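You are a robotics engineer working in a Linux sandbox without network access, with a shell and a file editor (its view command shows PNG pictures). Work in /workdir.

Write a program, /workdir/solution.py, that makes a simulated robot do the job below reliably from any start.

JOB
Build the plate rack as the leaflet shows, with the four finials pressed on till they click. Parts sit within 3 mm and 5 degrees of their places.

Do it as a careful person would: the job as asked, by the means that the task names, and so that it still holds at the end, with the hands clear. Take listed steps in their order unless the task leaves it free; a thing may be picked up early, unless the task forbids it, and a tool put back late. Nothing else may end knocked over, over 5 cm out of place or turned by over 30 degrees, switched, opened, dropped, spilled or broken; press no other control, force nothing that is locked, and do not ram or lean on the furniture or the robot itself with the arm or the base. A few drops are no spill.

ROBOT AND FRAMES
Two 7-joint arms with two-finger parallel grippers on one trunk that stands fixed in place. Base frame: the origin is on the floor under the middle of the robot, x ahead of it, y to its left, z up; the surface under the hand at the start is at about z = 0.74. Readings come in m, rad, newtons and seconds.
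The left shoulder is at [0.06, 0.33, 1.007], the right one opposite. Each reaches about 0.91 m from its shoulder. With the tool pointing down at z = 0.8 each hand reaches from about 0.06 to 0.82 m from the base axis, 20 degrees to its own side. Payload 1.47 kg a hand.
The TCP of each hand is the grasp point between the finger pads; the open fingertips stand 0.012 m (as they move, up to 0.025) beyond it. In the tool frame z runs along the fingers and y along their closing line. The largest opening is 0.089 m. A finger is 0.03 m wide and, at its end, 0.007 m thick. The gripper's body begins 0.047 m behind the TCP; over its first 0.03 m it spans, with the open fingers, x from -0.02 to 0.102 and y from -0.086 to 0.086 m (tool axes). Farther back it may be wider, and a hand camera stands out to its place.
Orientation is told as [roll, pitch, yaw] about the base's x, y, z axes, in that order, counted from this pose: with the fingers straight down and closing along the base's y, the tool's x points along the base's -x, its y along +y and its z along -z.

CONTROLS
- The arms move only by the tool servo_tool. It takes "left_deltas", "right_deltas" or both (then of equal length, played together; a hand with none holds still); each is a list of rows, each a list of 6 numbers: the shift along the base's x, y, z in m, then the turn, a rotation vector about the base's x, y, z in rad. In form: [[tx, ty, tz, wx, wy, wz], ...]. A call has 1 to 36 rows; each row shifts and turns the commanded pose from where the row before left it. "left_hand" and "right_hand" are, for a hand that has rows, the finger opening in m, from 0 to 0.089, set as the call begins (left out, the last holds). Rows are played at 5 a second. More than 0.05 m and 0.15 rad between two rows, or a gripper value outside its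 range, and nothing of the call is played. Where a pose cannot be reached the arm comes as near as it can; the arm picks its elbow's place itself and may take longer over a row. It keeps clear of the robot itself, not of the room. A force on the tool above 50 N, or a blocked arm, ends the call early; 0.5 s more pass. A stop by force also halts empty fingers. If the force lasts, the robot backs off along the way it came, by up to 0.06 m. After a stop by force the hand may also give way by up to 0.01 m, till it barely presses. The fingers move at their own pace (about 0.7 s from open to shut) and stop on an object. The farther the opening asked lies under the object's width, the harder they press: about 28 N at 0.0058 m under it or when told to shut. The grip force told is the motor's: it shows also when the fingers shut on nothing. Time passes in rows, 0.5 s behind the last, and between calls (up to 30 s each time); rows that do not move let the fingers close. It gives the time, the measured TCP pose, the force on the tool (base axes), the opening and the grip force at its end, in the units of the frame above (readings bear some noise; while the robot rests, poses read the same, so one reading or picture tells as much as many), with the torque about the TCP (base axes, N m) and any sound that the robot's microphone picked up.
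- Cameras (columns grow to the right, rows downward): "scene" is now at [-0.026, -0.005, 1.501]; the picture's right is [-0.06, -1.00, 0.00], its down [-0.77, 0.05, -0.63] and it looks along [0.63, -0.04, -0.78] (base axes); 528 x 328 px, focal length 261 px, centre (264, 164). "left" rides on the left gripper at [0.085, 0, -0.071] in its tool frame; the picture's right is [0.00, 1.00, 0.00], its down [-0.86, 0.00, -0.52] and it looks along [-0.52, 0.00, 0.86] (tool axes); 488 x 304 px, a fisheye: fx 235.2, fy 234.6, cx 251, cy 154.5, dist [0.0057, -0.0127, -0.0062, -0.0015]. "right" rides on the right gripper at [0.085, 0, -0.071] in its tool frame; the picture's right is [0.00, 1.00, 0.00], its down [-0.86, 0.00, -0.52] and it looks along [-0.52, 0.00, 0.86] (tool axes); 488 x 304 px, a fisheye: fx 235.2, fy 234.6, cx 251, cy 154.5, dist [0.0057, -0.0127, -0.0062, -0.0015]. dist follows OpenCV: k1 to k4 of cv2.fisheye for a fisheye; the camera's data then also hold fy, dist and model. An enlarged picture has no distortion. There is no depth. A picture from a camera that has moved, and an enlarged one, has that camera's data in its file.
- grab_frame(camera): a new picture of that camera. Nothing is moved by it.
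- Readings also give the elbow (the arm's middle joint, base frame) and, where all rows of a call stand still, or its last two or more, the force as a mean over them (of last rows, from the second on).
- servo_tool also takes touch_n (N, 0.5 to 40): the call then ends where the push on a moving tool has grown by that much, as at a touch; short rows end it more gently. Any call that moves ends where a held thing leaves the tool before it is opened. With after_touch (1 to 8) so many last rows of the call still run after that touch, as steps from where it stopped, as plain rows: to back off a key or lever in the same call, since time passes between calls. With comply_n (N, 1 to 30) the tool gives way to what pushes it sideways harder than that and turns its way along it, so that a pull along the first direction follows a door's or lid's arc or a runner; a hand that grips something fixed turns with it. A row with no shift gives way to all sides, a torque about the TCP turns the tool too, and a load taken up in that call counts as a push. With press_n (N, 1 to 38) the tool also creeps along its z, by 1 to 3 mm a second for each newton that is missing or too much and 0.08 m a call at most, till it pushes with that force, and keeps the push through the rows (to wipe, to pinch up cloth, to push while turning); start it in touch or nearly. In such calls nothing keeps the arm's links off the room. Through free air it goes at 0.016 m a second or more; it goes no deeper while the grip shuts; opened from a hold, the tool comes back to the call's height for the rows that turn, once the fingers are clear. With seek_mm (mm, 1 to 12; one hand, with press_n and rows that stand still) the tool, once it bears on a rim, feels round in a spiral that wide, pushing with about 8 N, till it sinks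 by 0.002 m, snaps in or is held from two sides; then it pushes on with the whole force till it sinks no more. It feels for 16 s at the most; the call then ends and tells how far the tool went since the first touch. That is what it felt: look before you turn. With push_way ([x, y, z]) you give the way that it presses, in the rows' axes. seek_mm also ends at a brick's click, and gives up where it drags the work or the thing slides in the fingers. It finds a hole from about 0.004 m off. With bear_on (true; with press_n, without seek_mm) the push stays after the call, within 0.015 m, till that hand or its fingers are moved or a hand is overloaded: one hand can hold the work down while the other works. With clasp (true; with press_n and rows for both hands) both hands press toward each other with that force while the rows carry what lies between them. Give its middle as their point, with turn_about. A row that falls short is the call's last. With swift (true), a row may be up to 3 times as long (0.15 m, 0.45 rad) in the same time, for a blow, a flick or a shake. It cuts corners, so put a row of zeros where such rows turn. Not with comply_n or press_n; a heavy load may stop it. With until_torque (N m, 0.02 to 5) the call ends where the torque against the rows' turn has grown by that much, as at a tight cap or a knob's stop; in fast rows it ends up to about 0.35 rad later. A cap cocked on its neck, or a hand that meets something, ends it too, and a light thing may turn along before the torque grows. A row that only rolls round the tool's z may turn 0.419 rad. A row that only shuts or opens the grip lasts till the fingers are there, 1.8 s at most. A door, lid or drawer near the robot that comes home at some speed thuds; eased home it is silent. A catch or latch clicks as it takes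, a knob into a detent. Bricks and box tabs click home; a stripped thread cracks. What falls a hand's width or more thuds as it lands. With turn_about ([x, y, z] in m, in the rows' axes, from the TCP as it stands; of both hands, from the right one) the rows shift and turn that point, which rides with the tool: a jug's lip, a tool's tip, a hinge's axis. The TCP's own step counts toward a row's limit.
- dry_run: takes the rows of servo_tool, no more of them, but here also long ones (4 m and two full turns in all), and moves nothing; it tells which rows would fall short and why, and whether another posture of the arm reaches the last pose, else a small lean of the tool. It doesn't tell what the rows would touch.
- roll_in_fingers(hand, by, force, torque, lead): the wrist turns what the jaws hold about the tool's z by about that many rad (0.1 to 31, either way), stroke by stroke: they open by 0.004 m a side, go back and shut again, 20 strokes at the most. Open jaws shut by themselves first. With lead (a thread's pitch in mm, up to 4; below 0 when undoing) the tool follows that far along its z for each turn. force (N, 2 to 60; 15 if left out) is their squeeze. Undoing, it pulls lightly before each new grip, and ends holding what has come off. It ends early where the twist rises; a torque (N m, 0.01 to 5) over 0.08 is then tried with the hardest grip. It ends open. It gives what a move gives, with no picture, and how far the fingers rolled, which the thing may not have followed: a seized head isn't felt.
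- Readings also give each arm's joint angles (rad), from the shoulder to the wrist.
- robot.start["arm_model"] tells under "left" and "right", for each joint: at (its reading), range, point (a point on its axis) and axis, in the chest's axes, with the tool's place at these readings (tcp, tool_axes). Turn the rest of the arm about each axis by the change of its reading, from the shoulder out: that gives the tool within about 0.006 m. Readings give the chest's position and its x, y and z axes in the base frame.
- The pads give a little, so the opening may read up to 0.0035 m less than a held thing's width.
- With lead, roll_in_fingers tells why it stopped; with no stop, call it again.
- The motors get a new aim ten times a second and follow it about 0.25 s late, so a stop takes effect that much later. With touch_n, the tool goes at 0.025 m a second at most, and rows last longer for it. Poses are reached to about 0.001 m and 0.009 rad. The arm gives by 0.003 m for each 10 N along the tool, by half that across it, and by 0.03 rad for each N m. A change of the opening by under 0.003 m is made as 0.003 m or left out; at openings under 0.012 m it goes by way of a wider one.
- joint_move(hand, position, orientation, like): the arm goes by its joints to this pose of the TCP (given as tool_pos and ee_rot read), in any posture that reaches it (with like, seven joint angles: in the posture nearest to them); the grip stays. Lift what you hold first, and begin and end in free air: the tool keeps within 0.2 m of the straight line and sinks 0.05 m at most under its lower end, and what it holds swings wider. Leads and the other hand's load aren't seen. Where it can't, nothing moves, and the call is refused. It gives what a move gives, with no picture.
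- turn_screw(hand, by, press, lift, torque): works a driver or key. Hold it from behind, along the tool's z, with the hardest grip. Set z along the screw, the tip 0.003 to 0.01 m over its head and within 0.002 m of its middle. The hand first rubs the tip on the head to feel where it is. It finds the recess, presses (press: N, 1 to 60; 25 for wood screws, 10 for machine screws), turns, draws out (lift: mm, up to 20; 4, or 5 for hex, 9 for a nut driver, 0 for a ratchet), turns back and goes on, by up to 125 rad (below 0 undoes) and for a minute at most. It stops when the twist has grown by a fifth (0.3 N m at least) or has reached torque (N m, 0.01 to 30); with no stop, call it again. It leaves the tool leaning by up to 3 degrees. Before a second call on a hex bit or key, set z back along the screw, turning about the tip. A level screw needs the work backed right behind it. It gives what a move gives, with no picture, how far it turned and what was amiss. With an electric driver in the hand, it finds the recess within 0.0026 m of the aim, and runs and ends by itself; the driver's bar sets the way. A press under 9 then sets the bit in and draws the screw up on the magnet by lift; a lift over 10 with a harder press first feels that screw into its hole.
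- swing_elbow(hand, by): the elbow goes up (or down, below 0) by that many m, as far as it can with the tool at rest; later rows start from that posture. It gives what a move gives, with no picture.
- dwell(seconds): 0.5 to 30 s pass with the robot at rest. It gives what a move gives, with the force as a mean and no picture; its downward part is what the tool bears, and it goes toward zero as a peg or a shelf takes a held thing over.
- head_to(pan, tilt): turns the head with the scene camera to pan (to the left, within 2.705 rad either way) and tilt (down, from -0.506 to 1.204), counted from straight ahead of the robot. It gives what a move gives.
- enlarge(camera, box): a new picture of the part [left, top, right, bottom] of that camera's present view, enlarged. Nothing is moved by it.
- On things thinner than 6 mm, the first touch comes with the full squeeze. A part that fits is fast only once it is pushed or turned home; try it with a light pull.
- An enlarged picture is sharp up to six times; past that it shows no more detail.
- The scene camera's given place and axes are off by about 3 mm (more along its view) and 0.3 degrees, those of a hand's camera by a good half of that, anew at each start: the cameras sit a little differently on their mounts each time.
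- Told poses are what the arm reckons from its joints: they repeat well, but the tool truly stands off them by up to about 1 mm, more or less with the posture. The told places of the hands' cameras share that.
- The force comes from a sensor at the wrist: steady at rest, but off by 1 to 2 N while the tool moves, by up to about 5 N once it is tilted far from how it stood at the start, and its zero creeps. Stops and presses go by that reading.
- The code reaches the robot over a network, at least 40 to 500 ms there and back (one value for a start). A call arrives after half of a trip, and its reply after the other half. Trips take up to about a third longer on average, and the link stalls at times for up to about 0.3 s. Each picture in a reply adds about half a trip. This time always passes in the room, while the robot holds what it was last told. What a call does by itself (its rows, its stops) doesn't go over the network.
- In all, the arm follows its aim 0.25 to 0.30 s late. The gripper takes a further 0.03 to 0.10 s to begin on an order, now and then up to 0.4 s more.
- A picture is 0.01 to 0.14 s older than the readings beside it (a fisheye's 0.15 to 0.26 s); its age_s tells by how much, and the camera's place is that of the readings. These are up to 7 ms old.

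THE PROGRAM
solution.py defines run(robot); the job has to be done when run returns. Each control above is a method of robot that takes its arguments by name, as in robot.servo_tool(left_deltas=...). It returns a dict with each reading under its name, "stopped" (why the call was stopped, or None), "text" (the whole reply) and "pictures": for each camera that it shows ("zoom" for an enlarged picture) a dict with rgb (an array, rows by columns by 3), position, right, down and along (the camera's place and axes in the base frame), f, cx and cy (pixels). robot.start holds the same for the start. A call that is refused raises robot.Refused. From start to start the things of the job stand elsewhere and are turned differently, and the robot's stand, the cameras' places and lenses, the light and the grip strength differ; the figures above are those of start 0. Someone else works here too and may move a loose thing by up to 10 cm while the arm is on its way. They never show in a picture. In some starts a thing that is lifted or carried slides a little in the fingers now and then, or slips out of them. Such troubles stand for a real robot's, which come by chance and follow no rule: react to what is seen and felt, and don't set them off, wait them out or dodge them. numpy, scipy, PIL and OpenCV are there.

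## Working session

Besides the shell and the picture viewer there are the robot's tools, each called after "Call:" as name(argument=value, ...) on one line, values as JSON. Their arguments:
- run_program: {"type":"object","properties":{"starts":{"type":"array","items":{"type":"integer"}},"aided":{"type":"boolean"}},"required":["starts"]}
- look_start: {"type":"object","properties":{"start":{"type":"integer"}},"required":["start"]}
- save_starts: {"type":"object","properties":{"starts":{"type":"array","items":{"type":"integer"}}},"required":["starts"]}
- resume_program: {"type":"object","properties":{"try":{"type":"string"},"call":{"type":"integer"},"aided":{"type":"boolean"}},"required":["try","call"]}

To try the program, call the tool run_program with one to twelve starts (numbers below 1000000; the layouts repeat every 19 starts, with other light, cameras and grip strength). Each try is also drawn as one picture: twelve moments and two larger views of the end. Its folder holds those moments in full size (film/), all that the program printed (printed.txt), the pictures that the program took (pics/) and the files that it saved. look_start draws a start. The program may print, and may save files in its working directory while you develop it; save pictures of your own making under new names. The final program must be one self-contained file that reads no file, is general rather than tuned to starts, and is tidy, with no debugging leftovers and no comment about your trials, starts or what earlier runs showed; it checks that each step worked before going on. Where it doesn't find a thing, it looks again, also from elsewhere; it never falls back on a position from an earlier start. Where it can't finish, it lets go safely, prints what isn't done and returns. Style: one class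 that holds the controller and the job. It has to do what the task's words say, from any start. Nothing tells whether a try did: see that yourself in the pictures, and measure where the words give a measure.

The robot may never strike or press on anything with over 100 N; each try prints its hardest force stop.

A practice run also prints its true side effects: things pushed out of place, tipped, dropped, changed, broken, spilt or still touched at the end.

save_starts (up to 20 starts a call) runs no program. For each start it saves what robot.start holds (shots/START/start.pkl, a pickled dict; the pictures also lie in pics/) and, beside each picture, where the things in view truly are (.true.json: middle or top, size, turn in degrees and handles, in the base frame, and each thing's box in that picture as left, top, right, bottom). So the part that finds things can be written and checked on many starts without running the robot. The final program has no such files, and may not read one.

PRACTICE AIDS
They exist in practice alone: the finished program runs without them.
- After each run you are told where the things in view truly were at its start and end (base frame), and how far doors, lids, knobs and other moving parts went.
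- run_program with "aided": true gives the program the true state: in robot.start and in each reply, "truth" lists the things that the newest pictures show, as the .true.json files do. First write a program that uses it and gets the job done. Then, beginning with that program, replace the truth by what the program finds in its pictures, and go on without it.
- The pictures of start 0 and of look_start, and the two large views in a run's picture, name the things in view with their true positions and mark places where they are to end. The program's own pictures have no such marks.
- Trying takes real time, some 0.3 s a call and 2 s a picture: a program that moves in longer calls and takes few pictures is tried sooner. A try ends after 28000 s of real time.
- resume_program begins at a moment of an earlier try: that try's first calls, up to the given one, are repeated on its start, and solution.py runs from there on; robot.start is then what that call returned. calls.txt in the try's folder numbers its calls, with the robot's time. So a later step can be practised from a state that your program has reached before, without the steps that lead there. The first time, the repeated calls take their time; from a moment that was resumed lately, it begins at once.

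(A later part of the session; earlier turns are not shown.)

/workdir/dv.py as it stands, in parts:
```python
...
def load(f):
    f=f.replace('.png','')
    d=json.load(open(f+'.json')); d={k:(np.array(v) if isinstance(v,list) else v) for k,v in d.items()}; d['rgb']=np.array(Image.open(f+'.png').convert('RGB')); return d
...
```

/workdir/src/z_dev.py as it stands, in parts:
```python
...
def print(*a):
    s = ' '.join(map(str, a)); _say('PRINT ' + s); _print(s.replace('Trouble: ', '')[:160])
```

View /workdir/runs/032_start140/film.png

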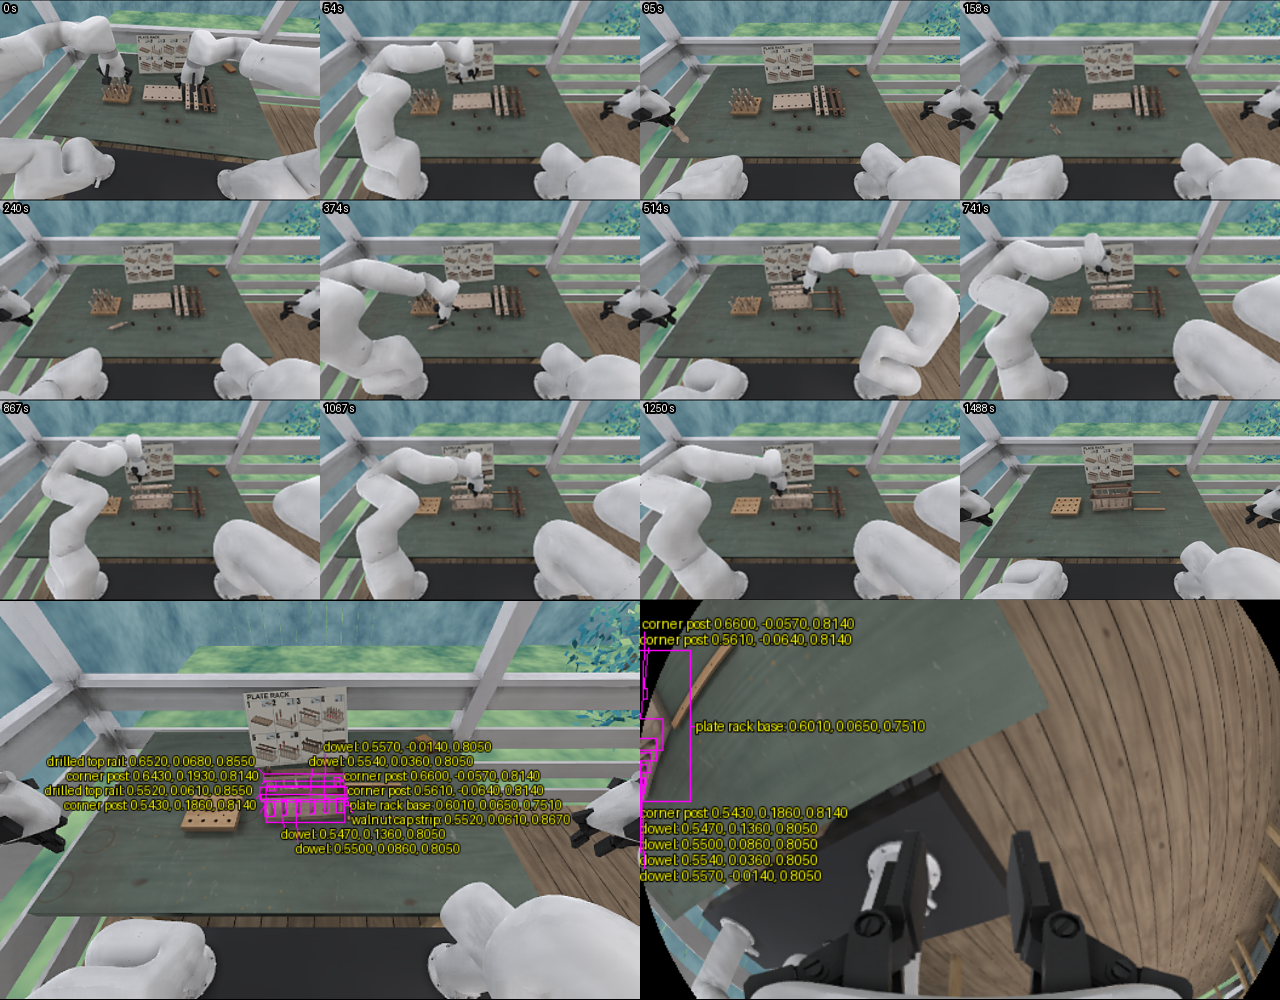

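```bash
cd /workdir && sed -n 100,175p runs/032_start140/trace.txt | cut -c1-190 | grep -v "things"
```

```text
  fit  finial q0.58 n31 d[ 1.3 -1.  -0.   0.   0.  -0. ]
  fit  finial q0.70 n30 d[ 0.7 -0.1 -0.   0.  -0.   0. ]
make_room  t=59
  choose_site  t=59
    =[0.6049 0.0648 0.7394 y94.1 l0.0]
add_part post t=59
  pick post@[0.6053 0.3299 0.7514 y-90.0 l0.0] [0.6638 -0.0563 0.7474 y94.1 l0.0] plan(left c=0.05 o=0.033 w=0.013 take=[-0.0000 -0.0039 0.1364 h90.0 t20.1]) t=59
    #36 l n14  [0.6029 0.3291 0.9375 h0.1 t20.0] F[-0.1  0.1  0.2] o0.0329 j[0.1, 0.1, -0.1, 2.2, 0.0]  
    #37 l n3  [0.6010 0.3300 0.9380 h0.1 t20.0] F[-0.1  0.1  0. ] o0.0329 j[0.1, 0.1, -0.1, 2.2, 0.0]  
    check_part left post@[0.6053 0.3299 0.7514 y-90.0 l0.0] t=76
      fit ov008 post q0.85 n120 d[-0.8 -1.8  0.1 -1.5  4.  -0. ]
    #39 l n2  [0.5996 0.3297 0.9281 h0.1 t20.0] F[0.4 0.2 0.4] o0.0329 j[0.1, 0.1, -0.1, 2.2, 0.0]  
    #40 l n11 T3.5 [0.5994 0.3297 0.8880 h0.1 t20.0] F[ 0.  -0.4  0.3] o0.0329 j[0.1, 0.1, -0.1, 2.2, 0.0]  
    #41 l n1  [0.5993 0.3298 0.8879 h0.1 t20.0] F[-0.2  0.4  0.5] o0.0127 j[0.1, 0.1, -0.1, 2.2, 0.0]  
    TRUTH post [0.603 0.33  0.847] y-90 t1 [0.781, 0.914]
    #42 l n5  [0.5990 0.3302 0.9231 h0.1 t20.0] F[-0.4 -0.1  0. ] o0.0127 j[0.1, 0.1, -0.1, 2.2, 0.0]  
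  insert (-0.1250,-0.0500,0.0080) t=83
    align  t=83
      TRUTH post [ 0.663 -0.057  0.836] y-122 t1 [0.769, 0.902]
      #43 l n14  [0.6595 -0.0537 0.9113 h-32.5 t20.3] F[-0.1 -0.2 -0.2] o0.0127 j[0.4, 0.6, 0.2, 1.4, -0.1]  
      fit ov009 base q0.85 n425 d[ 0.1  3.2 -0.   0.  -0.   1. ] | post q0.48 n186 d[-3.3  0.3 -0.9 -7.1 -0.9 -2.7]
      fit ov010 base q0.86 n418 d[ 0.3  4.  -0.   0.  -0.   1.2] | post q0.46 n194 d[-6.9  0.3  0.4 -1.6 47.1 -0.7]
PRINT Trouble: the post in the hand and the rack cannot be made out.
recover  t=86
  TRUTH post [ 0.663 -0.057  0.934] y-122 t1 [0.868, 1.0]
  #46 l n11  [0.6593 -0.0542 1.0101 h-32.5 t20.3] F[-0.3  0.3 -0.1] o0.0127 j[0.4, 0.6, 0.2, 1.2, -0.1]  
  survey  t=90
    TRUTH post [0.232 0.549 0.977] y-61 t20 [0.911, 1.043]
    #47 l n21  [0.2507 0.5600 1.0495 h28.6 t-0.3] F[-0.1 -0.5  0. ] o0.0127 j[-0.2, -0.7, -0.5, 2.3, -0.3]  
    fit  base q0.99 n723 d[-0.  -0.1 -0.   0.   0.  -0. ]
    fit  holder q0.88 n1312 d[-0.1  0.2 -0.  -0.   0.  -0.2]
    fit  batten q0.84 n253 d[ 0.   0.2  0.  -0.   0.  -0.2]
    fit  rail q0.99 n600 d[0.  0.1 0.  0.  0.  0.1]
    fit  rail q0.94 n377 d[-0.1  0.5  0.   0.  -0.   0.2]
    fit  strip q0.72 n372 d[ 0.1  1.1 -0.   0.   0.   0.8]
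    fit  strip q0.84 n280 d[ 0.2 -0.2 -0.   0.  -0.  -0.1]
    fit  finial q0.89 n30 d[ 0.  0.  0. -0.  0.  0.]
    fit  finial q0.66 n62 d[ 0.1 -0.1 -0.   0.  -0.   0. ]
    fit  finial q0.61 n31 d[-0.1 -0.1 -0.   0.  -0.   0. ]
    fit  finial q0.63 n30 d[-0.   0.3 -0.  -0.  -0.  -0. ]
add_part post t=95
  insert (-0.1250,-0.0500,0.0080) t=95
    align  t=95
      #55 l n23  [0.6607 -0.0544 0.9101 h-32.6 t20.0] F[-0.2  0.3 -0.2] o0.0127 j[0.4, 0.7, 0.2, 1.4, -0.2]  
      #56 l n3  [0.6606 -0.0535 0.9121 h-32.6 t20.0] F[ 0.1 -0.5 -0.1] o0.0127 j[0.4, 0.7, 0.2, 1.4, -0.1]  
      fit ov011 base q0.90 n418 d[-0.   3.6  0.   0.  -0.   0.9] | post q0.48 n202 d[-1.8  0.   3.7 -1.7 10.1 -0.6]
      fit ov012 base q0.85 n417 d[ 0.1  4.3  0.   0.  -0.   1.2] | post q0.45 n190 d[-5.5  0.3 -0.5 -0.7 23.7 -0.3]
PRINT Trouble: the post in the hand and the rack cannot be made out.
recover  t=106
  #59 l n11  [0.6603 -0.0536 1.0097 h-32.6 t20.0] F[ 0.  -0.1 -0.3] o0.0127 j[0.4, 0.6, 0.2, 1.2, -0.1]  
  survey  t=110
    #60 l n21  [0.2497 0.5602 1.0491 h28.3 t0.0] F[-0.1 -0.3 -0.2] o0.0127 j[-0.2, -0.7, -0.5, 2.3, -0.3]  
    fit  base q0.99 n723 d[ 0.  -0.  -0.   0.   0.   0.1]
    fit  holder q0.87 n1312 d[-0.   0.1 -0.  -0.   0.  -0.1]
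    fit  batten q0.85 n253 d[ 0.1  0.1  0.  -0.   0.   0.3]
    fit  rail q0.99 n600 d[-0.1  0.   0.   0.  -0.   0.1]
    fit  rail q0.94 n377 d[-0.1  0.1  0.   0.  -0.   0. ]
    fit  strip q0.71 n372 d[-0.1  0.1 -0.   0.   0.   0.7]
    fit  strip q0.84 n280 d[ 0.  -0.  -0.   0.  -0.  -0.2]
    fit  finial q0.87 n30 d[-0.   0.1  0.  -0.   0.   0. ]
    fit  finial q0.68 n62 d[-0.   0.2 -0.   0.  -0.   0. ]
  put_away  t=114
    set_down [0.3349 0.3900 0.7394 y0.0 l0.0] t=114
      TRUTH post [0.335 0.389 0.824] y-177 t1 [0.758, 0.89]
      #68 l n21  [0.3358 0.3947 0.8990 h-92.2 t20.0] F[ 0.1 -0.1 -0.2] o0.0127 j[0.7, -0.9, -1.1, 2.7, -0.5]  
      fit ov013 base q0.99 n306 d[ 2.4  2.8 -0.   0.   0.  -0.3] | post q0.81 n208 d[ 0.7 -0.   2.6  1.2 20.8  0.4]
      TRUTH post [0.335 0.391 0.821] y-177 t0 [0.755, 0.887]
      #71 l n3  [0.3354 0.3953 0.8963 h-92.2 t19.0] F[-0.2 -0.3 -0.1] o0.0127 j[0.7, -0.9, -1.1, 2.7, -0.5]  
      TRUTH post [0.335 0.392 0.806] y-177 t0 [0.74, 0.872]
      WORD stopped in row 7 (left hand): the force on the tool changed by as much as was asked; the commanded pose now lies on the row's line, as far along as th
      #72 l n11 T2.5 [0.3359 0.3963 0.8813 h-92.2 t19.0] F[ 0.  -0.1  0.8] o0.0127 j[0.7, -0.9, -1.1, 2.7, -0.5] STOP 7 (lefttouch 
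      #73 l n1  [0.3359 0.3963 0.8813 h-92.2 t19.0] F[-0.4 -0.4  0.2] o0.0223 j[0.7, -0.9, -1.1, 2.7, -0.5]  
      #74 l n8  [0.3354 0.4035 0.9350 h-92.2 t19.1] F[-0.3 -0.1  0.3] o0.0223 j[0.6, -0.9, -1.0, 2.6, -0.4]  
```

```bash
cd /workdir && sed -n 175,330p runs/032_start140/trace.txt | grep -v "^ *fit\|things\|^ *#" | cut -c1-170
```

```text
      check_part left post@[0.3349 0.3900 0.7394 y0.0 l0.0] t=130
add_part post t=130
  hunt finial t=130
    scout [0.3739 0.01   0.7594] 0.2000 t=130
      =(ns,ns,ns)
    find_stray (ns,ns,ns) finial [0.3739 0.01   0.7594] 0.2500 0.5500 t=149
      =finial@[0.3755 -0.0552 0.7385 y0.1 l5.0]
    scout [ 0.3743 -0.0547  0.7534] 0.0550 t=149
      =(ns,ns,ns)
    find_stray (ns,ns,ns) finial [ 0.3743 -0.0547  0.7534] 0.0550 0.6500 t=172
      =finial@[0.3738 -0.0556 0.7373 y0.0 l0.0]
    settle finial@[0.3738 -0.0556 0.7373 y0.0 l0.0] (ns,ns,ns) t=172
    =True
  hunt finial t=172
    scout [0.3739 0.01   0.7594] 0.2000 t=172
      =(ns,ns,ns)
    find_stray (ns,ns,ns) finial [0.3739 0.01   0.7594] 0.2500 0.5500 t=195
      =finial@[0.3749 0.0106 0.7394 y-0.0 l3.8]
    scout [0.3739 0.0103 0.7544] 0.0550 t=195
      =(ns,ns,ns)
    find_stray (ns,ns,ns) finial [0.3739 0.0103 0.7544] 0.0550 0.6500 t=217
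      =finial@[0.3730 0.0102 0.7373 y-0.0 l0.2]
    settle finial@[0.3730 0.0102 0.7373 y-0.0 l0.2] (ns,ns,ns) t=217
    =True
  pick post@[0.3348 0.3918 0.7394 y-0.0 l0.0] [0.6595 -0.0573 0.7474 y94.2 l0.0] plan(left c=1.21 o=0.033 w=0.013 take=[0.0007 0.0039 0.1364 h-99.8 t20.1]) t=217
    check_part left post@[0.3348 0.3918 0.7394 y-0.0 l0.0] t=224
    TRUTH post [0.335 0.392 0.841] y-177 t0 [0.775, 0.907]
  insert (-0.1250,-0.0500,0.0080) t=231
    align  t=231
      TRUTH post [0.392 0.285 0.752] y-155 t90 [0.737, 0.768]
      WORD stopped in row 5 (left hand): the held thing left the tool; the commanded pose is now the measured one
PRINT Trouble: a post slipped out of the fingers.
recover  t=232
  survey  t=235
add_part post t=240
  hunt post t=240
    scout [0.4004 0.2994 0.7594] 0.2000 t=240
      =(ns,ns,ns)
    find_stray (ns,ns,ns) post [0.4004 0.2994 0.7594] 0.2500 0.5500 t=258
      =post@[0.3643 0.3439 0.7515 y25.3 l90.1]
    scout [0.3926 0.2842 0.7514] 0.1060 t=258
      =(ns,ns,ns)
    find_stray (ns,ns,ns) post [0.3926 0.2842 0.7514] 0.1060 0.6500 t=277
      =post@[0.3642 0.3444 0.7508 y25.3 l90.0]
    settle post@[0.3642 0.3444 0.7508 y25.3 l90.0] (ns,ns,ns) t=277
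      lay_flat post@[0.3642 0.3444 0.7514 y25.3 l90.0] (ns,ns,ns) t=277
```

```bash
cd /workdir && sed -n 1,98p runs/032_start140/trace.txt | grep -v "WORD\|TRUTH" | cut -c1-260; grep -n "_HOLD" src/a_head.py; grep "TRUTH base" runs/032_start140/trace.txt
```

```text
survey  t=9
  fit  base q0.91 n723 d[-0.9 -9.2 -0.   0.   0.  18.6]
  fit  holder q0.40 n1516 d[ 3.4 -9.6 -0.   0.  -0.  -3.6]
  fit  holder q0.75 n1457 d[-4.5 11.6 -0.  -0.   0.  -3.6]
  fit  rail q1.00 n615 d[ 2.5  0.3 -0.7  1.4  7.2 -2.4]
  fit  rail q1.00 n615 d[  3.3   5.7  -0.  697.3   5.8  -0.4]
  fit  rail q0.99 n615 d[   2.5   -4.8    0.5 -695.2    6.2   -4.5]
  fit  rail q0.93 n383 d[  1.9   0.3  -0.2 -10.8   8.1  -1.8]
  fit  rail q0.93 n383 d[  2.9   5.4   0.2 679.8   6.8   0.4]
  fit  rail q0.93 n383 d[   2.4   -4.9    0.5 -700.6    6.2   -3.8]
  fit  strip q0.81 n414 d[  3.4  -0.5  -1.1   7.    6.2 -17. ]
  fit  strip q0.81 n414 d[  4.7   2.9  -2.2 695.6   9.3 -14.3]
  fit  strip q0.81 n414 d[   2.7   -2.7    0.4 -683.1    1.7  -19.7]
  fit  strip q0.85 n294 d[ 3.1 -1.1 -0.7 15.5 10.4  4.7]
  fit  strip q0.87 n294 d[  4.2   2.1  -2.  701.2   5.6   8.1]
  fit  strip q0.86 n293 d[   2.9   -3.4    0.8 -678.9   11.9    0.8]
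  fit  batten q0.98 n241 d[ 0.8 -0.8 -0.   0.   0.   0.5]
  fit  finial q0.81 n31 d[ 1.4  0.4  0.  -0.   0.   0. ]
  fit  finial q0.60 n30 d[ 1.1 -0.4 -0.   0.  -0.   0. ]
  fit  finial q0.60 n62 d[ 1.7  0.9 -0.   0.  -0.   0. ]
  fit  finial q0.83 n31 d[ 1.5  0.2  0.  -0.   0.  -0. ]
  things base@[0.6036 0.0595 0.7400 y94.1 l0.0] holder@[0.5549 0.3921 0.7400 y-90.2 l0.0] rail@[0.6150 -0.1847 0.7473 y-0.1 l0.4] rail@[0.6149 -0.1262 0.7471 y-0.1 l0.4] strip@[0.6128 -0.2456 0.7469 y2.0 l0.5] strip@[0.6116 -0.2979 0.7461 y0.3 l0.5] finial@[0.
calibrate  t=9
  fit ov001 base q0.74 n306 d[ 0.3  3.2 -0.   0.  -0.  -0.1]
  #13 r n21  [0.6400 0.0465 0.9353 h-21.3 t5.8] F[0.2 0.1 0.2] o0.0888 j[0.2, 0.9, 0.8, 0.9, -0.7]  
  #14 r n3  [0.6393 0.0445 0.9372 h-21.3 t5.8] F[-0.1 -0.3 -0.2] o0.0888 j[0.2, 0.9, 0.8, 0.9, -0.7]  
  fit ov002 base q0.99 n300 d[ 6.1  1.2 -1.5  2.7  0.6  0.7]
  #16 r n10  [0.6321 0.0910 0.9355 h36.1 t5.5] F[ 0.   0.1 -0.2] o0.0888 j[0.3, 1.0, 0.9, 0.8, -0.8]  
  fit ov003 base q0.98 n303 d[-0.7 -0.7  0.1 -0.8  2.3 -0.4]
  #18 r n10  [0.5958 0.1069 0.9353 h93.4 t5.8] F[0.  0.4 0.1] o0.0888 j[0.2, 1.1, 1.1, 0.9, -0.8]  
  fit ov004 base q0.98 n266 d[ 0.  -0.6  0.2 -1.7  0.4  0.3]
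  #20 r n22  [0.2501 -0.5594 1.0500 h-29.0 t-0.3] F[ 0.4  0.  -0.3] o0.0888 j[-2.5, 1.2, 2.4, 2.3, -0.8]  
  #22 l n19  [0.6052 0.0227 0.9343 h-83.3 t5.5] F[-0.2  0.   0.5] o0.0888 j[-0.0, 0.6, 0.7, 1.4, -0.3]  
  fit ov005 base q0.97 n264 d[-0.3 -3.7  0.4 -2.1 -0.9  3.6]
  #24 l n10  [0.6424 0.0457 0.9352 h-26.1 t5.7] F[-0.2 -0.2  0.2] o0.0888 j[0.1, 0.6, 0.5, 1.4, -0.3]  
  fit ov006 base q0.95 n301 d[ 2.8  1.9 -0.  -0.7 -3.3 -1.3]
  #26 l n10  [0.6380 0.0891 0.9353 h31.4 t5.7] F[-0.1 -0.2  0.1] o0.0888 j[0.2, 0.5, 0.2, 1.4, -0.2]  
  fit ov007 base q0.98 n301 d[-1.2  3.3  0.3  1.9 -2.  -1.3]
  things base@[0.6001 0.0647 0.7394 y94.2 l0.0]
  table 0.7394 mounts {'scene': [-1.4, -0.5, -2.2, 2.0, -3.8, -0.3], 'left': [2.8, -0.0, -0.3, -0.1, 1.3, 0.9], 'right': [0.0, -0.2, -0.7, 0.2, 0.3, -0.7]}
survey  t=54
  #28 l n18  [0.2510 0.5600 1.0505 h28.7 t0.1] F[ 0.1 -0.1  0.3] o0.0888 j[-0.3, -0.7, -0.4, 2.3, -0.2]  
  fit  base q0.99 n723 d[-0.3 -4.8 -0.   0.   0.  -1.1]
  fit  holder q0.44 n1519 d[ 4.3 -8.5 -0.   0.  -0.   0.5]
  fit  holder q0.86 n1454 d[-5.2  9.9 -0.  -0.   0.   0.6]
  fit  rail q0.99 n612 d[0.9 1.  0.9 6.  2.  0.8]
  fit  rail q0.99 n612 d[  1.9   5.3   1.6 701.8  -0.3   1. ]
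  fit  rail q0.99 n612 d[   0.8   -3.2    1.6 -691.5    2.6    0.3]
  fit  rail q0.93 n383 d[ 0.7 -0.8  1.1 -1.8  2.9  1.3]
  fit  rail q0.94 n383 d[  1.2   3.6   1.1 686.3   1.4   1.9]
  fit  rail q0.93 n383 d[   1.3   -5.1    2.1 -693.7    2.4    1. ]
  fit  strip q0.82 n411 d[  4.4  -0.4  -0.4  -0.7   1.1 -13.2]
  fit  strip q0.85 n415 d[  9.9   1.5  -7.2 337.7  -3.6 -13.5]
  fit  strip q0.82 n411 d[   3.8   -2.2    0.9 -691.3   -2.4  -13.9]
  fit  strip q0.84 n294 d[ 2.5 -1.  -0.2 11.6  4.5  9. ]
  fit  strip q0.59 n291 d[  3.5   0.7  -1.7 603.1  -3.2  10.6]
  fit  strip q0.83 n294 d[   2.2   -2.9    1.2 -680.4    8.     6.7]
  fit  batten q0.84 n254 d[ 1.7  1.8  0.  -0.   0.   1.4]
  fit  finial q0.79 n30 d[ 1.6  0.1  0.  -0.   0.  -0. ]
95:SURE_HOLD = (0.0015, 0.025, 0.0015, 0.5)
96:SHOWN_HOLD = (0.0015, 0.06, 0.0015, 0.65)
97:SLID_HOLD = (0.006, 0.15, 0.006, 0.5)
98:KNOWN_HOLDS = [(0.0003, 0.001, shift, 0.0) for shift in (0.0015, 0.006)]
TRUTH base [0.6   0.065 0.751] y94 t0 [0.74, 0.762]
```

View /workdir/runs/032_start140/ov009.jpg

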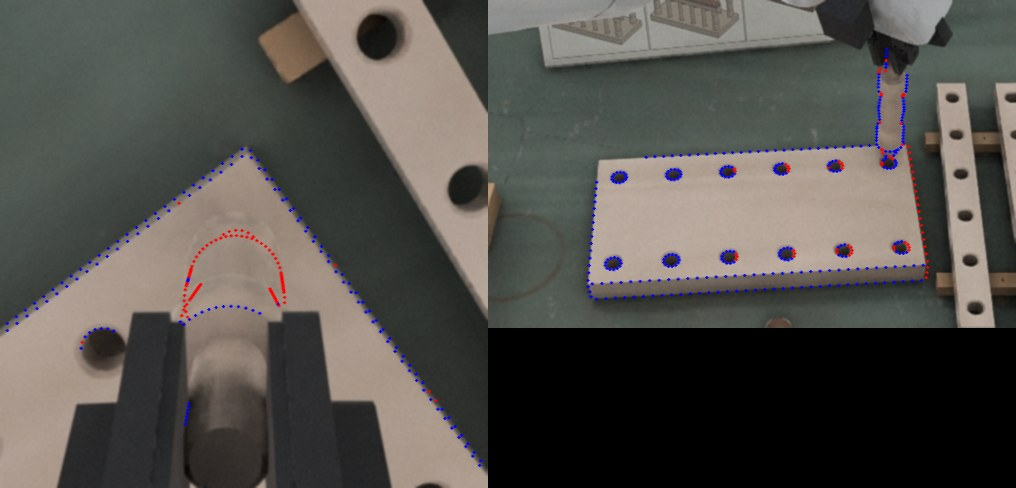

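View /workdir/runs/032_start140/ov001.jpg

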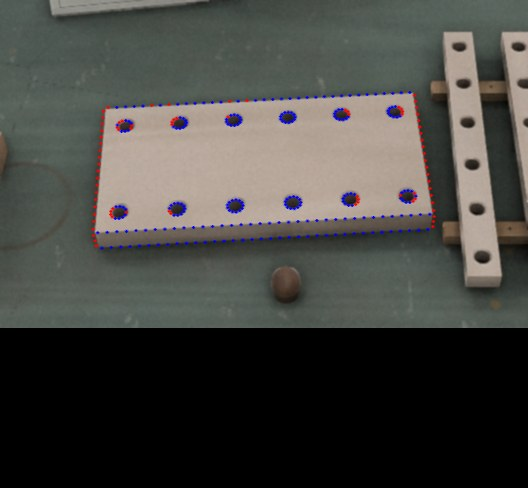

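```bash
cd /workdir && cat src/c_fit.py; ls runs/032_start140/pics | head -40; head -40 runs/032_start140/calls.txt | cut -c1-150
```

```text
    # ------------------------------------------------------------------ fitting outlines

    def view_of(self, camera, picture):
        """An enlarged picture with its camera's corrected pose, and the hands as they stood."""
        told = self.told_pose(picture)
        return SimpleNamespace(
            camera=camera, told=told, pose=told @ twist(self.mount[camera]), f=picture['f'],
            centre=np.array([picture['cx'], picture['cy']]) - 0.5, maps={},
            rgb=blur(np.asarray(picture['rgb'], np.float32), 0.7), screens=self.hand_screens(camera))

    def edge_points(self, view, things):
        """The things' outline points that the view shows, with their normals in the picture."""
        eye = view.pose[:3, 3]
        points, tangents, owners = [], [], []
        for k, thing in enumerate(things):
            step = np.clip(5 * length(thing.pose[:3, 3] - eye) / view.f, 0.0012, 0.004)
            where, along = outline(thing.kind, thing.pose, eye, step)
            points.append(where)
            tangents.append(along)
            owners.append(np.full(len(where), k))
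        points, tangents, owners = map(np.concatenate, (points, tangents, owners))
        pixels, depth = project(view, points)
        along = project(view, points + 1e-4 * tangents)[0] - pixels
        keep = ((pixels > 6) & (pixels < np.array(view.rgb.shape[1::-1]) - 7)).all(1)
        keep &= (depth > 0.03) & (length(along) * depth / view.f > 2e-5)
        for solid in view.screens:
            keep[keep] = ~hidden(points[keep], eye, solid, 0.0005)
        for other in self.things:
            own = np.array([other is thing for thing in things])[owners]
            for solid in solids(other.kind, other.pose):
                for among, grow in ((keep & ~own, 0.0004), (keep & own, -0.0007)):
                    if among.any() and (grow > 0 or solid[2]):
                        keep[among] = ~hidden(points[among], eye, solid, grow)
        along = along[keep] / length(along[keep])[:, None]
        return SimpleNamespace(points=points[keep], pixels=pixels[keep],
                               normals=along[:, ::-1] * (1, -1),
                               unit=np.maximum(0.8, 0.00025 * view.f / depth[keep]))

    @staticmethod
    def edge_maps(view, reach):
        """For twelve directions, how much of an edge (up to 255) lies within that many pixels."""
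        if 0 not in view.maps:
            level = blur(view.rgb.mean(2), 4)[..., None] + 25
            gx = cv2.Sobel(view.rgb, -1, 1, 0) / (8 * level)
            gy = cv2.Sobel(view.rgb, -1, 0, 1) / (8 * level)
            xx, xy, yy = (blur((a * b).mean(2), 1.2) for a, b in ((gx, gx), (gx, gy), (gy, gy)))
            across = [np.sqrt(abs(xx * c * c + 2 * xy * c * s + yy * s * s))
                      for c, s in ((np.cos(a), np.sin(a)) for a in np.arange(12) * np.pi / 12)]
            excess = [np.maximum(across[k] - 1.5 * across[k - 6], 0) for k in range(12)]
            view.maps[0] = np.array([255 * e / (e + 0.012) for e in excess], np.uint8)
        if reach not in view.maps:
            disc = cv2.getStructuringElement(cv2.MORPH_ELLIPSE, (reach | 1, reach | 1))
            view.maps[reach] = np.array([blur(cv2.dilate(m, disc), reach / 2)
                                         for m in view.maps[0]])
        return view.maps[reach]

    def search(self, views, group):
        """Moves a group to the pose within its doubt that puts its outline on the most edges."""
        sigma = np.r_[group.sigma, np.zeros(2 * len(views))]
        seen = []
        for k, view in enumerate(views):
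            edge = self.edge_points(view, group.things)
            if len(edge.points) >= 8:
                few = slice(None, None, 1 + len(edge.points) // 250)
                motion = np.zeros((len(edge.points[few]), 2, len(sigma)))
                motion[..., :6] = pixel_motion(view, edge.points[few], group.frame)
                motion[..., 6 + 2 * k:8 + 2 * k] = np.eye(2)
                sigma[6 + 2 * k:8 + 2 * k] = (len(views) > 1) * 2 * np.median(edge.unit)
                angle = np.arctan2(edge.normals[few, 1], edge.normals[few, 0])
                seen.append((view, edge.pixels[few], motion,
                             np.round(angle * 12 / np.pi).astype(int) % 12))
        if not seen:
            return
        best, width = np.zeros((1, len(sigma))), 1.0
        for count in (3000, 1200, 1000, 800, 600, 600):
            # The pose as it was believed stays in the race to the end.
            best = np.r_[best, np.zeros((5, len(sigma)))]
            tries = best[self.random.integers(len(best), size=count)]
            tries = np.r_[best, tries + width * self.random.normal(size=tries.shape)]
            score = -0.004 * (tries ** 2).sum(1)
            for view, pixels, motion, direction in seen:
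                scatter = 0.3 * width * np.sqrt(((motion * sigma) ** 2).sum((1, 2)).mean())
                maps = self.edge_maps(view, int(2 ** np.clip(np.round(np.log2(scatter)), 0, 4)))
                x, y = np.moveaxis(pixels[..., None] + motion @ (tries * sigma).T + 0.5, 1, 0)
                x = np.clip(x, 0, maps.shape[2] - 1).astype(int)
                y = np.clip(y, 0, maps.shape[1] - 1).astype(int)
                score += maps[direction[:, None], y, x].mean(0) / (255 * len(seen))
            best, width = tries[np.argsort(-score)[:30]], width * 0.45
        self.shift_group(group, best[0, :6] * group.sigma)

    def match(self, view, group, window):
        """Pairs the group's outline points with the nearest clear edges of the picture."""
        edge = self.edge_points(view, group.things)
        if len(edge.points) < 8:
            return None
        steps = np.arange(-2 * window - 2, 2 * window + 3) / 2
        across = edge.normals * edge.unit[:, None]
        line = edge.pixels[:, None] + steps[:, None] * across[:, None]
        colour = np.mean([sample(view.rgb, line + side * edge.normals[:, None, ::-1] * (1, -1))
                          for side in (-1.5, 0, 1.5)], 0)
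        change = length(colour[:, 2:] - colour[:, :-2]) / (colour.mean((1, 2))[:, None] + 25)
        before, at, after = change[:, :-2], change[:, 1:-1], change[:, 2:]
        merit = at / (at + 0.15) * ((at >= before) & (at > after))
        pick = (np.arange(len(at)), (merit / (1 + (steps[2:-2] / window) ** 2)).argmax(1))
        bend = np.minimum(before[pick] - 2 * at[pick] + after[pick], -1e-6)
        offset = steps[2:-2][pick[1]] + np.clip((before[pick] - after[pick]) / bend / 4, -0.3, 0.3)
        return SimpleNamespace(
            view=view, group=group, local=apply(inverse(group.frame), edge.points),
            target=edge.pixels + offset[:, None] * across, normals=edge.normals / edge.unit[:, None],
            trust=np.clip(merit[pick] * 5 - 0.4, 0, 1), miss=offset)

    @staticmethod
    def group(things, sigma, frame=None):
        """Things that move as one, with the doubt about each of the six motions of a frame."""
        frame = things[0].pose.copy() if frame is None else frame
        return SimpleNamespace(things=things, frame=frame, start=frame, sigma=np.array(sigma),
                               quality=0.0, count=0, support=0)

    @staticmethod
    def shift_group(group, step):
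        moved = group.frame @ twist(step)
        for thing in group.things:
            thing.pose = squared(moved @ inverse(group.frame) @ thing.pose)
        group.frame = moved

    def adjust(self, matches, groups, mounts, doubt, tolerance):
        """One robust least-squares step for the groups' poses and the cameras' mounts."""
        cameras = list(mounts)
        sigma = np.concatenate([g.sigma for g in groups] + [doubt[c] for c in cameras])
        off = np.concatenate([untwist(inverse(g.start) @ g.frame) for g in groups]
                             + [mounts[c] - self.mount[c] for c in cameras])
        normal, pull = np.diag(sigma ** -2.0), -off / sigma ** 2
        for m in matches:
            points = apply(m.group.frame, m.local)
            m.miss = ((m.target - project(m.view, points)[0]) * m.normals).sum(1)
            slope = np.zeros((len(points), len(sigma) // 6, 6))
            own = [g is m.group for g in groups].index(True)
            for column, frame, sign in ((own, m.group.frame, 1),
                                        (len(groups) + cameras.index(m.view.camera), m.view.pose, -1)):
                slope[:, column] = sign * np.einsum('ni,nij->nj', m.normals,
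                                                    pixel_motion(m.view, points, frame))
            slope = slope.reshape(len(points), -1)
            weight = m.trust / (1 + (m.miss / tolerance) ** 2) ** 2 * min(1, 100 / len(points))
            normal += slope.T @ (weight[:, None] * slope)
            pull += slope.T @ (weight * m.miss)
        steps = np.linalg.solve(normal, pull).reshape(-1, 6)
        for group, step in zip(groups, steps):
            self.shift_group(group, step)
        for camera, step in zip(cameras, steps[len(groups):]):
            mounts[camera] = mounts[camera] + step
        for m in matches:
            m.view.pose = m.view.told @ twist(mounts[m.view.camera])

    def fit(self, views, groups, search=True):
        """Fits groups of things to the views; each group's quality is the share of it found."""
        mounts = {view.camera: self.mount[view.camera] for view in views}
        for view in views:
            view.pose = view.told @ twist(mounts[view.camera])
        for group in groups if search else ():
            self.search(views, group)
        matches = []
        for window in (6, 4, 3, 2):
            matches = [self.match(view, group, window) for view in views for group in groups]
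            matches = [m for m in matches if m]
            for tolerance in (window, window / 2, window / 2):
                self.adjust(matches, groups, mounts, MOUNT_PLAY, tolerance)
        for group in groups:
            own = [m for m in matches if m.group is group]
            group.quality, group.count = self.agreement(own)
            group.support = sum(self.agreement([m])[0] > 0.55 for m in own)
            if group.things[0].kind in ('base', 'rail') and self.is_off_by_a_hole(views, group):
                group.quality = 0.0
        return matches

    @staticmethod
    def agreement(matches):
        """The share of the outline points that lie on an edge, and how many points there are."""
        found = [m.trust * (abs(m.miss) < 1.2) for m in matches if m]
        count = sum(map(len, found))
        return sum(map(sum, found)) / max(count, 20), count

    def is_off_by_a_hole(self, views, group):
        """Whether a drilled board would fit better one hole farther along."""
        along = group.frame[:3, :3].T @ group.things[0].pose[:3, 0] * (PITCHES[1] - PITCHES[0])
        rivals = []
        for step in (np.r_[along, 0, 0, 0], np.r_[-along, 0, 0, 0]):
            self.shift_group(group, step)
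            rivals.append(self.agreement([self.match(view, group, 2) for view in views])[0])
            self.shift_group(group, -step)
        return max(rivals) > group.quality
000_left.json
000_left.png
000_right.json
000_right.png
000_scene.json
000_scene.png
006_scene.json
006_scene.png
007_zoom.json
007_zoom.png
008_zoom.json
008_zoom.png
009_zoom.json
009_zoom.png
010_zoom.json
010_zoom.png
011_zoom.json
011_zoom.png
012_zoom.json
012_zoom.png
013_zoom.json
013_zoom.png
018_zoom.json
018_zoom.png
020_zoom.json
020_zoom.png
023_zoom.json
023_zoom.png
029_zoom.json
029_zoom.png
031_zoom.json
031_zoom.png
034_zoom.json
034_zoom.png
036_scene.json
036_scene.png
037_zoom.json
037_zoom.png
038_zoom.json
038_zoom.png
1 3.2 s joint_move
2 6.5 s joint_move
3 7.7 s head_to
4 8.8 s dwell
5 8.8 s grab_frame
6 8.9 s enlarge
7 9.0 s enlarge
8 9.2 s enlarge
9 9.3 s enlarge
10 9.4 s enlarge
11 9.5 s enlarge
12 23.2 s enlarge
13 28.3 s servo_tool
14 29.5 s servo_tool
15 29.5 s enlarge
16 32.4 s servo_tool
17 32.4 s enlarge
18 35.2 s servo_tool
19 35.3 s enlarge
20 40.5 s servo_tool
21 44.2 s joint_move
22 48.6 s servo_tool
23 48.7 s enlarge
24 51.5 s servo_tool
25 51.6 s enlarge
26 54.4 s servo_tool
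27 54.4 s enlarge
28 58.9 s servo_tool
29 58.9 s grab_frame
30 59.0 s enlarge
31 59.1 s enlarge
32 59.3 s enlarge
33 59.4 s enlarge
34 59.5 s enlarge
35 59.6 s enlarge
36 75.1 s servo_tool
37 76.3 s servo_tool
38 76.4 s enlarge
39 77.5 s servo_tool
40 80.3 s servo_tool
```

```bash
cd /workdir && for n in 006_scene 013_zoom 036_scene 037_zoom 038_zoom; do python3 -c "
import json;d=json.load(open('runs/032_start140/pics/$n.json'));print('$n',{k:d[k] for k in d})"; done; sed -n 1,200p src/d_find.py; grep -n "MOUNT_" src/a_head.py
```

```text
006_scene {'position': [-0.0232, 0.0001, 1.5006], 'right': [0.0009, -1.0, 0.0], 'down': [-0.7631, -0.0007, -0.6463], 'along': [0.6463, 0.0006, -0.7631], 'f': 211.6, 'cx': 264.0, 'cy': 164.0, 'age_s': 0.018}
013_zoom {'position': [-0.0232, 0.0001, 1.5006], 'right': [0.0009, -1.0, 0.0], 'down': [-0.7631, -0.0007, -0.6463], 'along': [0.6463, 0.0006, -0.7631], 'f': 1084.3, 'cx': 328.1, 'cy': 153.8, 'age_s': 0.026}
036_scene {'position': [-0.0232, 0.0001, 1.5006], 'right': [0.001, -1.0, 0.0], 'down': [-0.7631, -0.0007, -0.6463], 'along': [0.6463, 0.0006, -0.7631], 'f': 211.6, 'cx': 264.0, 'cy': 164.0, 'age_s': 0.047}
037_zoom {'position': [-0.0232, 0.0001, 1.5006], 'right': [0.0009, -1.0, 0.0], 'down': [-0.7631, -0.0007, -0.6463], 'along': [0.6463, 0.0006, -0.7631], 'f': 744.7, 'cx': 640.6, 'cy': 49.6, 'age_s': 0.034}
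038_zoom {'position': [-0.0232, 0.0001, 1.5006], 'right': [0.0009, -1.0, 0.0], 'down': [-0.7631, -0.0007, -0.6463], 'along': [0.6463, 0.0006, -0.7631], 'f': 797.9, 'cx': 264.0, 'cy': 39.5, 'age_s': 0.044}

    # ------------------------------------------------------------------ finding things

    def all_of(self, *kinds, state=None):
        return [thing for thing in self.things if thing.kind in kinds and state in (None, thing.state)]

    def forget(self, thing):
        self.things = [other for other in self.things if other is not thing]
        self.last_seen[thing.kind] = thing.pose

    @staticmethod
    def tints(rgb):
        """Redness, yellowness and brightness, on a log scale."""
        logs = np.log(rgb + 6)
        return np.stack([logs[..., 0] - logs[..., 1], logs[..., 1] - logs[..., 2], logs.mean(-1)], -1)

    def colours(self, rgb, camera):
        """Masks of the pixels that have the colour of each material."""
        table, wood_redness = self.palette.get(camera, self.palette['scene'])
        red, yellow, light = np.moveaxis((self.tints(rgb) - table) / (wood_redness, wood_redness, 1), -1, 0)
        return {'table': (red < 0.35) & (abs(yellow) < 0.3),
                'paper': (red > 0.3) & (red < 0.75) & (yellow < 0) & (light > 0.1),
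                'orange': (red > 1.1) & (yellow > 0.6),
                'wood': (red > 0.72) & (red < 1.35) & (yellow < 0.5) & (light > 0.1),
                'walnut': (red > 1.25) & (yellow < 0.75) & (light < 0.2)}

    def top_view(self, views):
        """The head camera's views laid onto the table, sorted into colours."""
        level = self.table + 0.02
        grid = np.stack(np.broadcast_arrays(MAP_X[:, None], MAP_Y, level), -1)
        rgb, seen = np.zeros(grid.shape, np.float32), np.zeros(grid.shape[:2], bool)
        for view in sorted(views, key=lambda view: view.f):
            pixels = project(view, grid)[0]
            inside = ((pixels > 1) & (pixels < np.array(view.rgb.shape[1::-1]) - 2)).all(-1)
            rgb[inside] = sample(view.rgb, pixels)[inside]
            seen |= inside
        top = SimpleNamespace(views=views, eye=views[0].pose[:3, 3], level=level)
        seen &= ~self.shadow(top, views[0].screens)
        if 'scene' not in self.palette:
            middle = self.tints(rgb[seen & (abs(grid[..., 0] - 0.6) < 0.25) & (abs(grid[..., 1]) < 0.5)])
            green = middle[:, 0] < np.percentile(middle[:, 0], 10) + 0.04
            self.palette['scene'] = [np.median(middle[green], 0), 0.175]
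        vars(top).update({name: mask & seen for name, mask in self.colours(rgb, 'scene').items()})
        return top

    @staticmethod
    def along_sight(top, points, level):
        """Where the lines of sight to these points cross a level."""
        return top.eye + (points - top.eye) * ((level - top.eye[2]) / (points[..., 2:] - top.eye[2]))

    def shadow(self, top, bodies):
        """The cells of the top view that these solids cover."""
        mask = np.zeros((len(MAP_X), len(MAP_Y)), np.uint8)
        for frame, half, is_round in bodies:
            points = corners((frame, half + 0.002, is_round))
            points[:, 2] = np.minimum(points[:, 2], top.eye[2] - 0.01)
            cells = (self.along_sight(top, points, top.level)[:, 1::-1] - (MAP_Y[0], MAP_X[0])) / CELL
            cv2.fillConvexPoly(mask, cv2.convexHull(np.round(cells).astype(np.int32)), 1)
        return mask > 0

    def unexplained(self, top, mask):
        """The part of a mask that lies over the table and that no known thing covers."""
        known = [solid for thing in self.things for solid in solids(thing.kind, thing.pose)]
        return mask & ~self.shadow(top, known) & self.table_top

    def best_overlay(self, top, mask, weigh, radius, yaws, level):
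        """The score and pose at which a pattern of weights covers the most of a mask."""
        steps = np.arange(-round(radius / CELL), round(radius / CELL) + 1) * CELL
        x, y = np.meshgrid(steps, steps, indexing='ij')
        best = (-1.0, None)
        for yaw in yaws:
            weights = weigh(x * np.cos(yaw) + y * np.sin(yaw), y * np.cos(yaw) - x * np.sin(yaw))
            weights = (weights / weights[weights > 0].sum()).astype(np.float32)
            score = cv2.filter2D(mask.astype(np.float32), -1, weights, borderType=cv2.BORDER_CONSTANT)
            row, column = np.unravel_index(score.argmax(), score.shape)
            if score[row, column] > best[0]:
                spot = self.along_sight(top, np.array([MAP_X[row], MAP_Y[column], top.level]), level)
                best = (score[row, column], upright(spot, yaw))
        return best

    def find_board(self, top, kind, mask, level, yaws=np.radians(np.arange(0, 180, 3))):
        """The pose of the best match for a board whose top lies at that level, or None."""
        (long, wide, thick), holes, _ = BOARDS[kind]

        def weigh(x, y):
            outside = np.maximum(abs(x) - long / 2, abs(y) - wide / 2)
            weights = np.where(outside < 0, 1.0, -0.7 * (outside < 0.012))
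            for hole_x, hole_y in holes:
                weights[np.hypot(x - hole_x, y - hole_y) < BORE] = -1
            return weights

        score, frame = self.best_overlay(top, self.unexplained(top, mask), weigh,
                                         np.hypot(long, wide) / 2 + 0.015, yaws, level)
        return raised(frame, -thick) if score > 0.25 else None

    def adopt(self, views, guesses, sigma, need, pivot=np.eye(4)):
        """Fits each guess (a list of things) and keeps the best one if it is really there."""
        known, best = self.things, None
        for things in guesses:
            self.things = known + things
            group = self.group(things, sigma, things[0].pose @ pivot)
            self.fit(views, [group])
            if group.quality > (best.quality if best else need):
                best = group
        self.things = known + (best.things if best else [])
        return best

    def find_base(self, top):
        """Finds the base, with all that has been built on it."""
        rack = self.rack() if self.base else [thing_at('base', upright((0, 0, 0), np.pi / 2), 'built')]
        self.things = [thing for thing in self.things if thing.state not in ('built', 'started')]
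        frame = self.find_board(top, 'base', top.wood, self.table + 0.022)
        if frame is not None:
            yaw = yaw_of(rack[0].pose)
            move = upright(frame[:3, 3], wrap(yaw_of(frame) - yaw, np.pi) + yaw) @ inverse(rack[0].pose)
            for thing in rack:
                thing.pose = move @ thing.pose
            if self.adopt(top.views, [rack], (0.004, 0.004, FIXED, FIXED, FIXED, 0.03), 0.45):
                self.base = rack[0]
                return
        self.things += rack * (self.base is not None)
        raise RuntimeError('the base is not to be seen')

    def find_holder(self, top):
        """Finds the peg holder, full of pegs, and which way round it stands."""
        frame = self.find_board(top, 'holder', top.orange, self.table + 0.013)
        if frame is not None:
            frames = [upright((*frame[:2, 3], self.table), yaw_of(frame) + flip) for flip in (0, np.pi)]
            guesses = [[thing_at('holder', frame, 'fixed')]
                       + [thing_at(kind, frame @ pose(spot), 'stored') for kind, spot in POCKETS]
                       for frame in frames]
            self.adopt(top.views, guesses, (0.008, 0.012, FIXED, FIXED, FIXED, 0.03), 0.3)

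    def find_battens(self, top):
        def weigh(x, y):
            outside = np.maximum(abs(x) - 0.113, abs(abs(y) - 0.084) - 0.008)
            return np.where(outside < 0, 1.0, -0.3 * (outside < 0.02))

        score, frame = self.best_overlay(top, self.unexplained(top, top.orange), weigh, 0.17,
                                         np.radians(np.arange(0, 180, 5)), self.table + 0.01)
        if score > 0.05:
            pair = [thing_at('batten', frame @ pose((0, y, -0.01)), 'fixed') for y in (-0.084, 0.084)]
            self.adopt(top.views, [pair], (0.012, 0.003, FIXED, FIXED, FIXED, 0.01), 0.0)

    def find_leaflet(self, top):
        """The leaflet is only an obstacle: a sheet that leans back from its lower edge."""
        def weigh(x, y):
            return np.where((abs(x) < 0.217) & (y > 0) & (y < 0.03), 1.0,
                            -1.0 * ((abs(x) < 0.25) & (abs(y) < 0.03)))

        score, frame = self.best_overlay(top, top.paper & (MAP_X[:, None] > 0.55), weigh, 0.26,
                                         np.radians(np.arange(-130, -49, 3)), self.table)
        if score > 0.2:
            self.things.append(thing_at('leaflet', frame @ pose(rotation=turn([-0.55, 0, 0])), 'fixed'))

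    def find_bar(self, top, kind):
        """Finds a rail or a strip, which may lie on the battens, off them, or askew on one."""
        mask = top.wood if kind == 'rail' else top.walnut
        frame = self.find_board(top, kind, mask, self.table + 0.008 + BOARDS[kind][0][2])
        if frame is None:
            return None
        guesses = [[thing_at(kind, frame @ about_middle(kind, turn([roll, 0, 0])))]
                   for roll in (0, -0.7, 0.7)]
        return self.adopt(top.views, guesses, (0.005, 0.003, 0.003, 0.15, 0.03, 0.025), 0.4)

    def blobs(self, top, mask, smallest, largest):
        """The patches of a mask with an area in that range, each as points on the map's level."""
        mask = cv2.morphologyEx(self.unexplained(top, mask).astype(np.uint8), cv2.MORPH_OPEN,
                                np.ones((3, 3), np.uint8))
        count, labels, stats, _ = cv2.connectedComponentsWithStats(mask)
        for label in np.argsort(-stats[1:, cv2.CC_STAT_AREA]) + 1:
            if smallest < stats[label, cv2.CC_STAT_AREA] * CELL ** 2 < largest:
                rows, columns = np.nonzero(labels == label)
                yield np.c_[MAP_X[rows], MAP_Y[columns], np.full(len(rows), top.level)]

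    def find_finials(self, top):
        for blob in self.blobs(top, top.walnut | top.orange, 0.00012, 0.002):
            spot = self.along_sight(top, blob.mean(0), self.table + 0.014)
            if len(self.all_of('finial')) < 4:
                self.adopt(top.views, [[thing_at('finial', raised(pose(spot), -0.014))]],
                           (0.006, 0.006, FIXED, FIXED, FIXED, FIXED), 0.55)

    def find_missing(self, top):
        """Looks in a top view for everything that the model lacks."""
        if not self.all_of('leaflet'):
            self.find_leaflet(top)
        if not self.all_of('holder'):
            self.find_holder(top)
        for kind in ('rail', 'strip'):
            while len(self.all_of(kind)) < 2 and self.find_bar(top, kind):
                pass
        if not self.all_of('batten'):
            self.find_battens(top)
        self.find_finials(top)

    def map_table(self, top):
        """Notes the table's outline, its near edge and where it is bare."""
        table = cv2.morphologyEx(top.table.astype(np.uint8), cv2.MORPH_CLOSE, np.ones((13, 13), np.uint8))
        row = (table[:, abs(MAP_Y) < 0.15].mean(1) > 0.7).argmax()
        self.table_edge = self.along_sight(top, np.array([MAP_X[row], 0, top.level]), self.table)[0] + 0.015
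89:MOUNT_DOUBT = {'scene': np.array([3, 3, 6, 5, 5, 5]) / 1000,
92:MOUNT_PLAY = {camera: np.array([0.6, 0.6, 0.6, 1, 1, 1]) / 1000 for camera in MOUNT_DOUBT}
```

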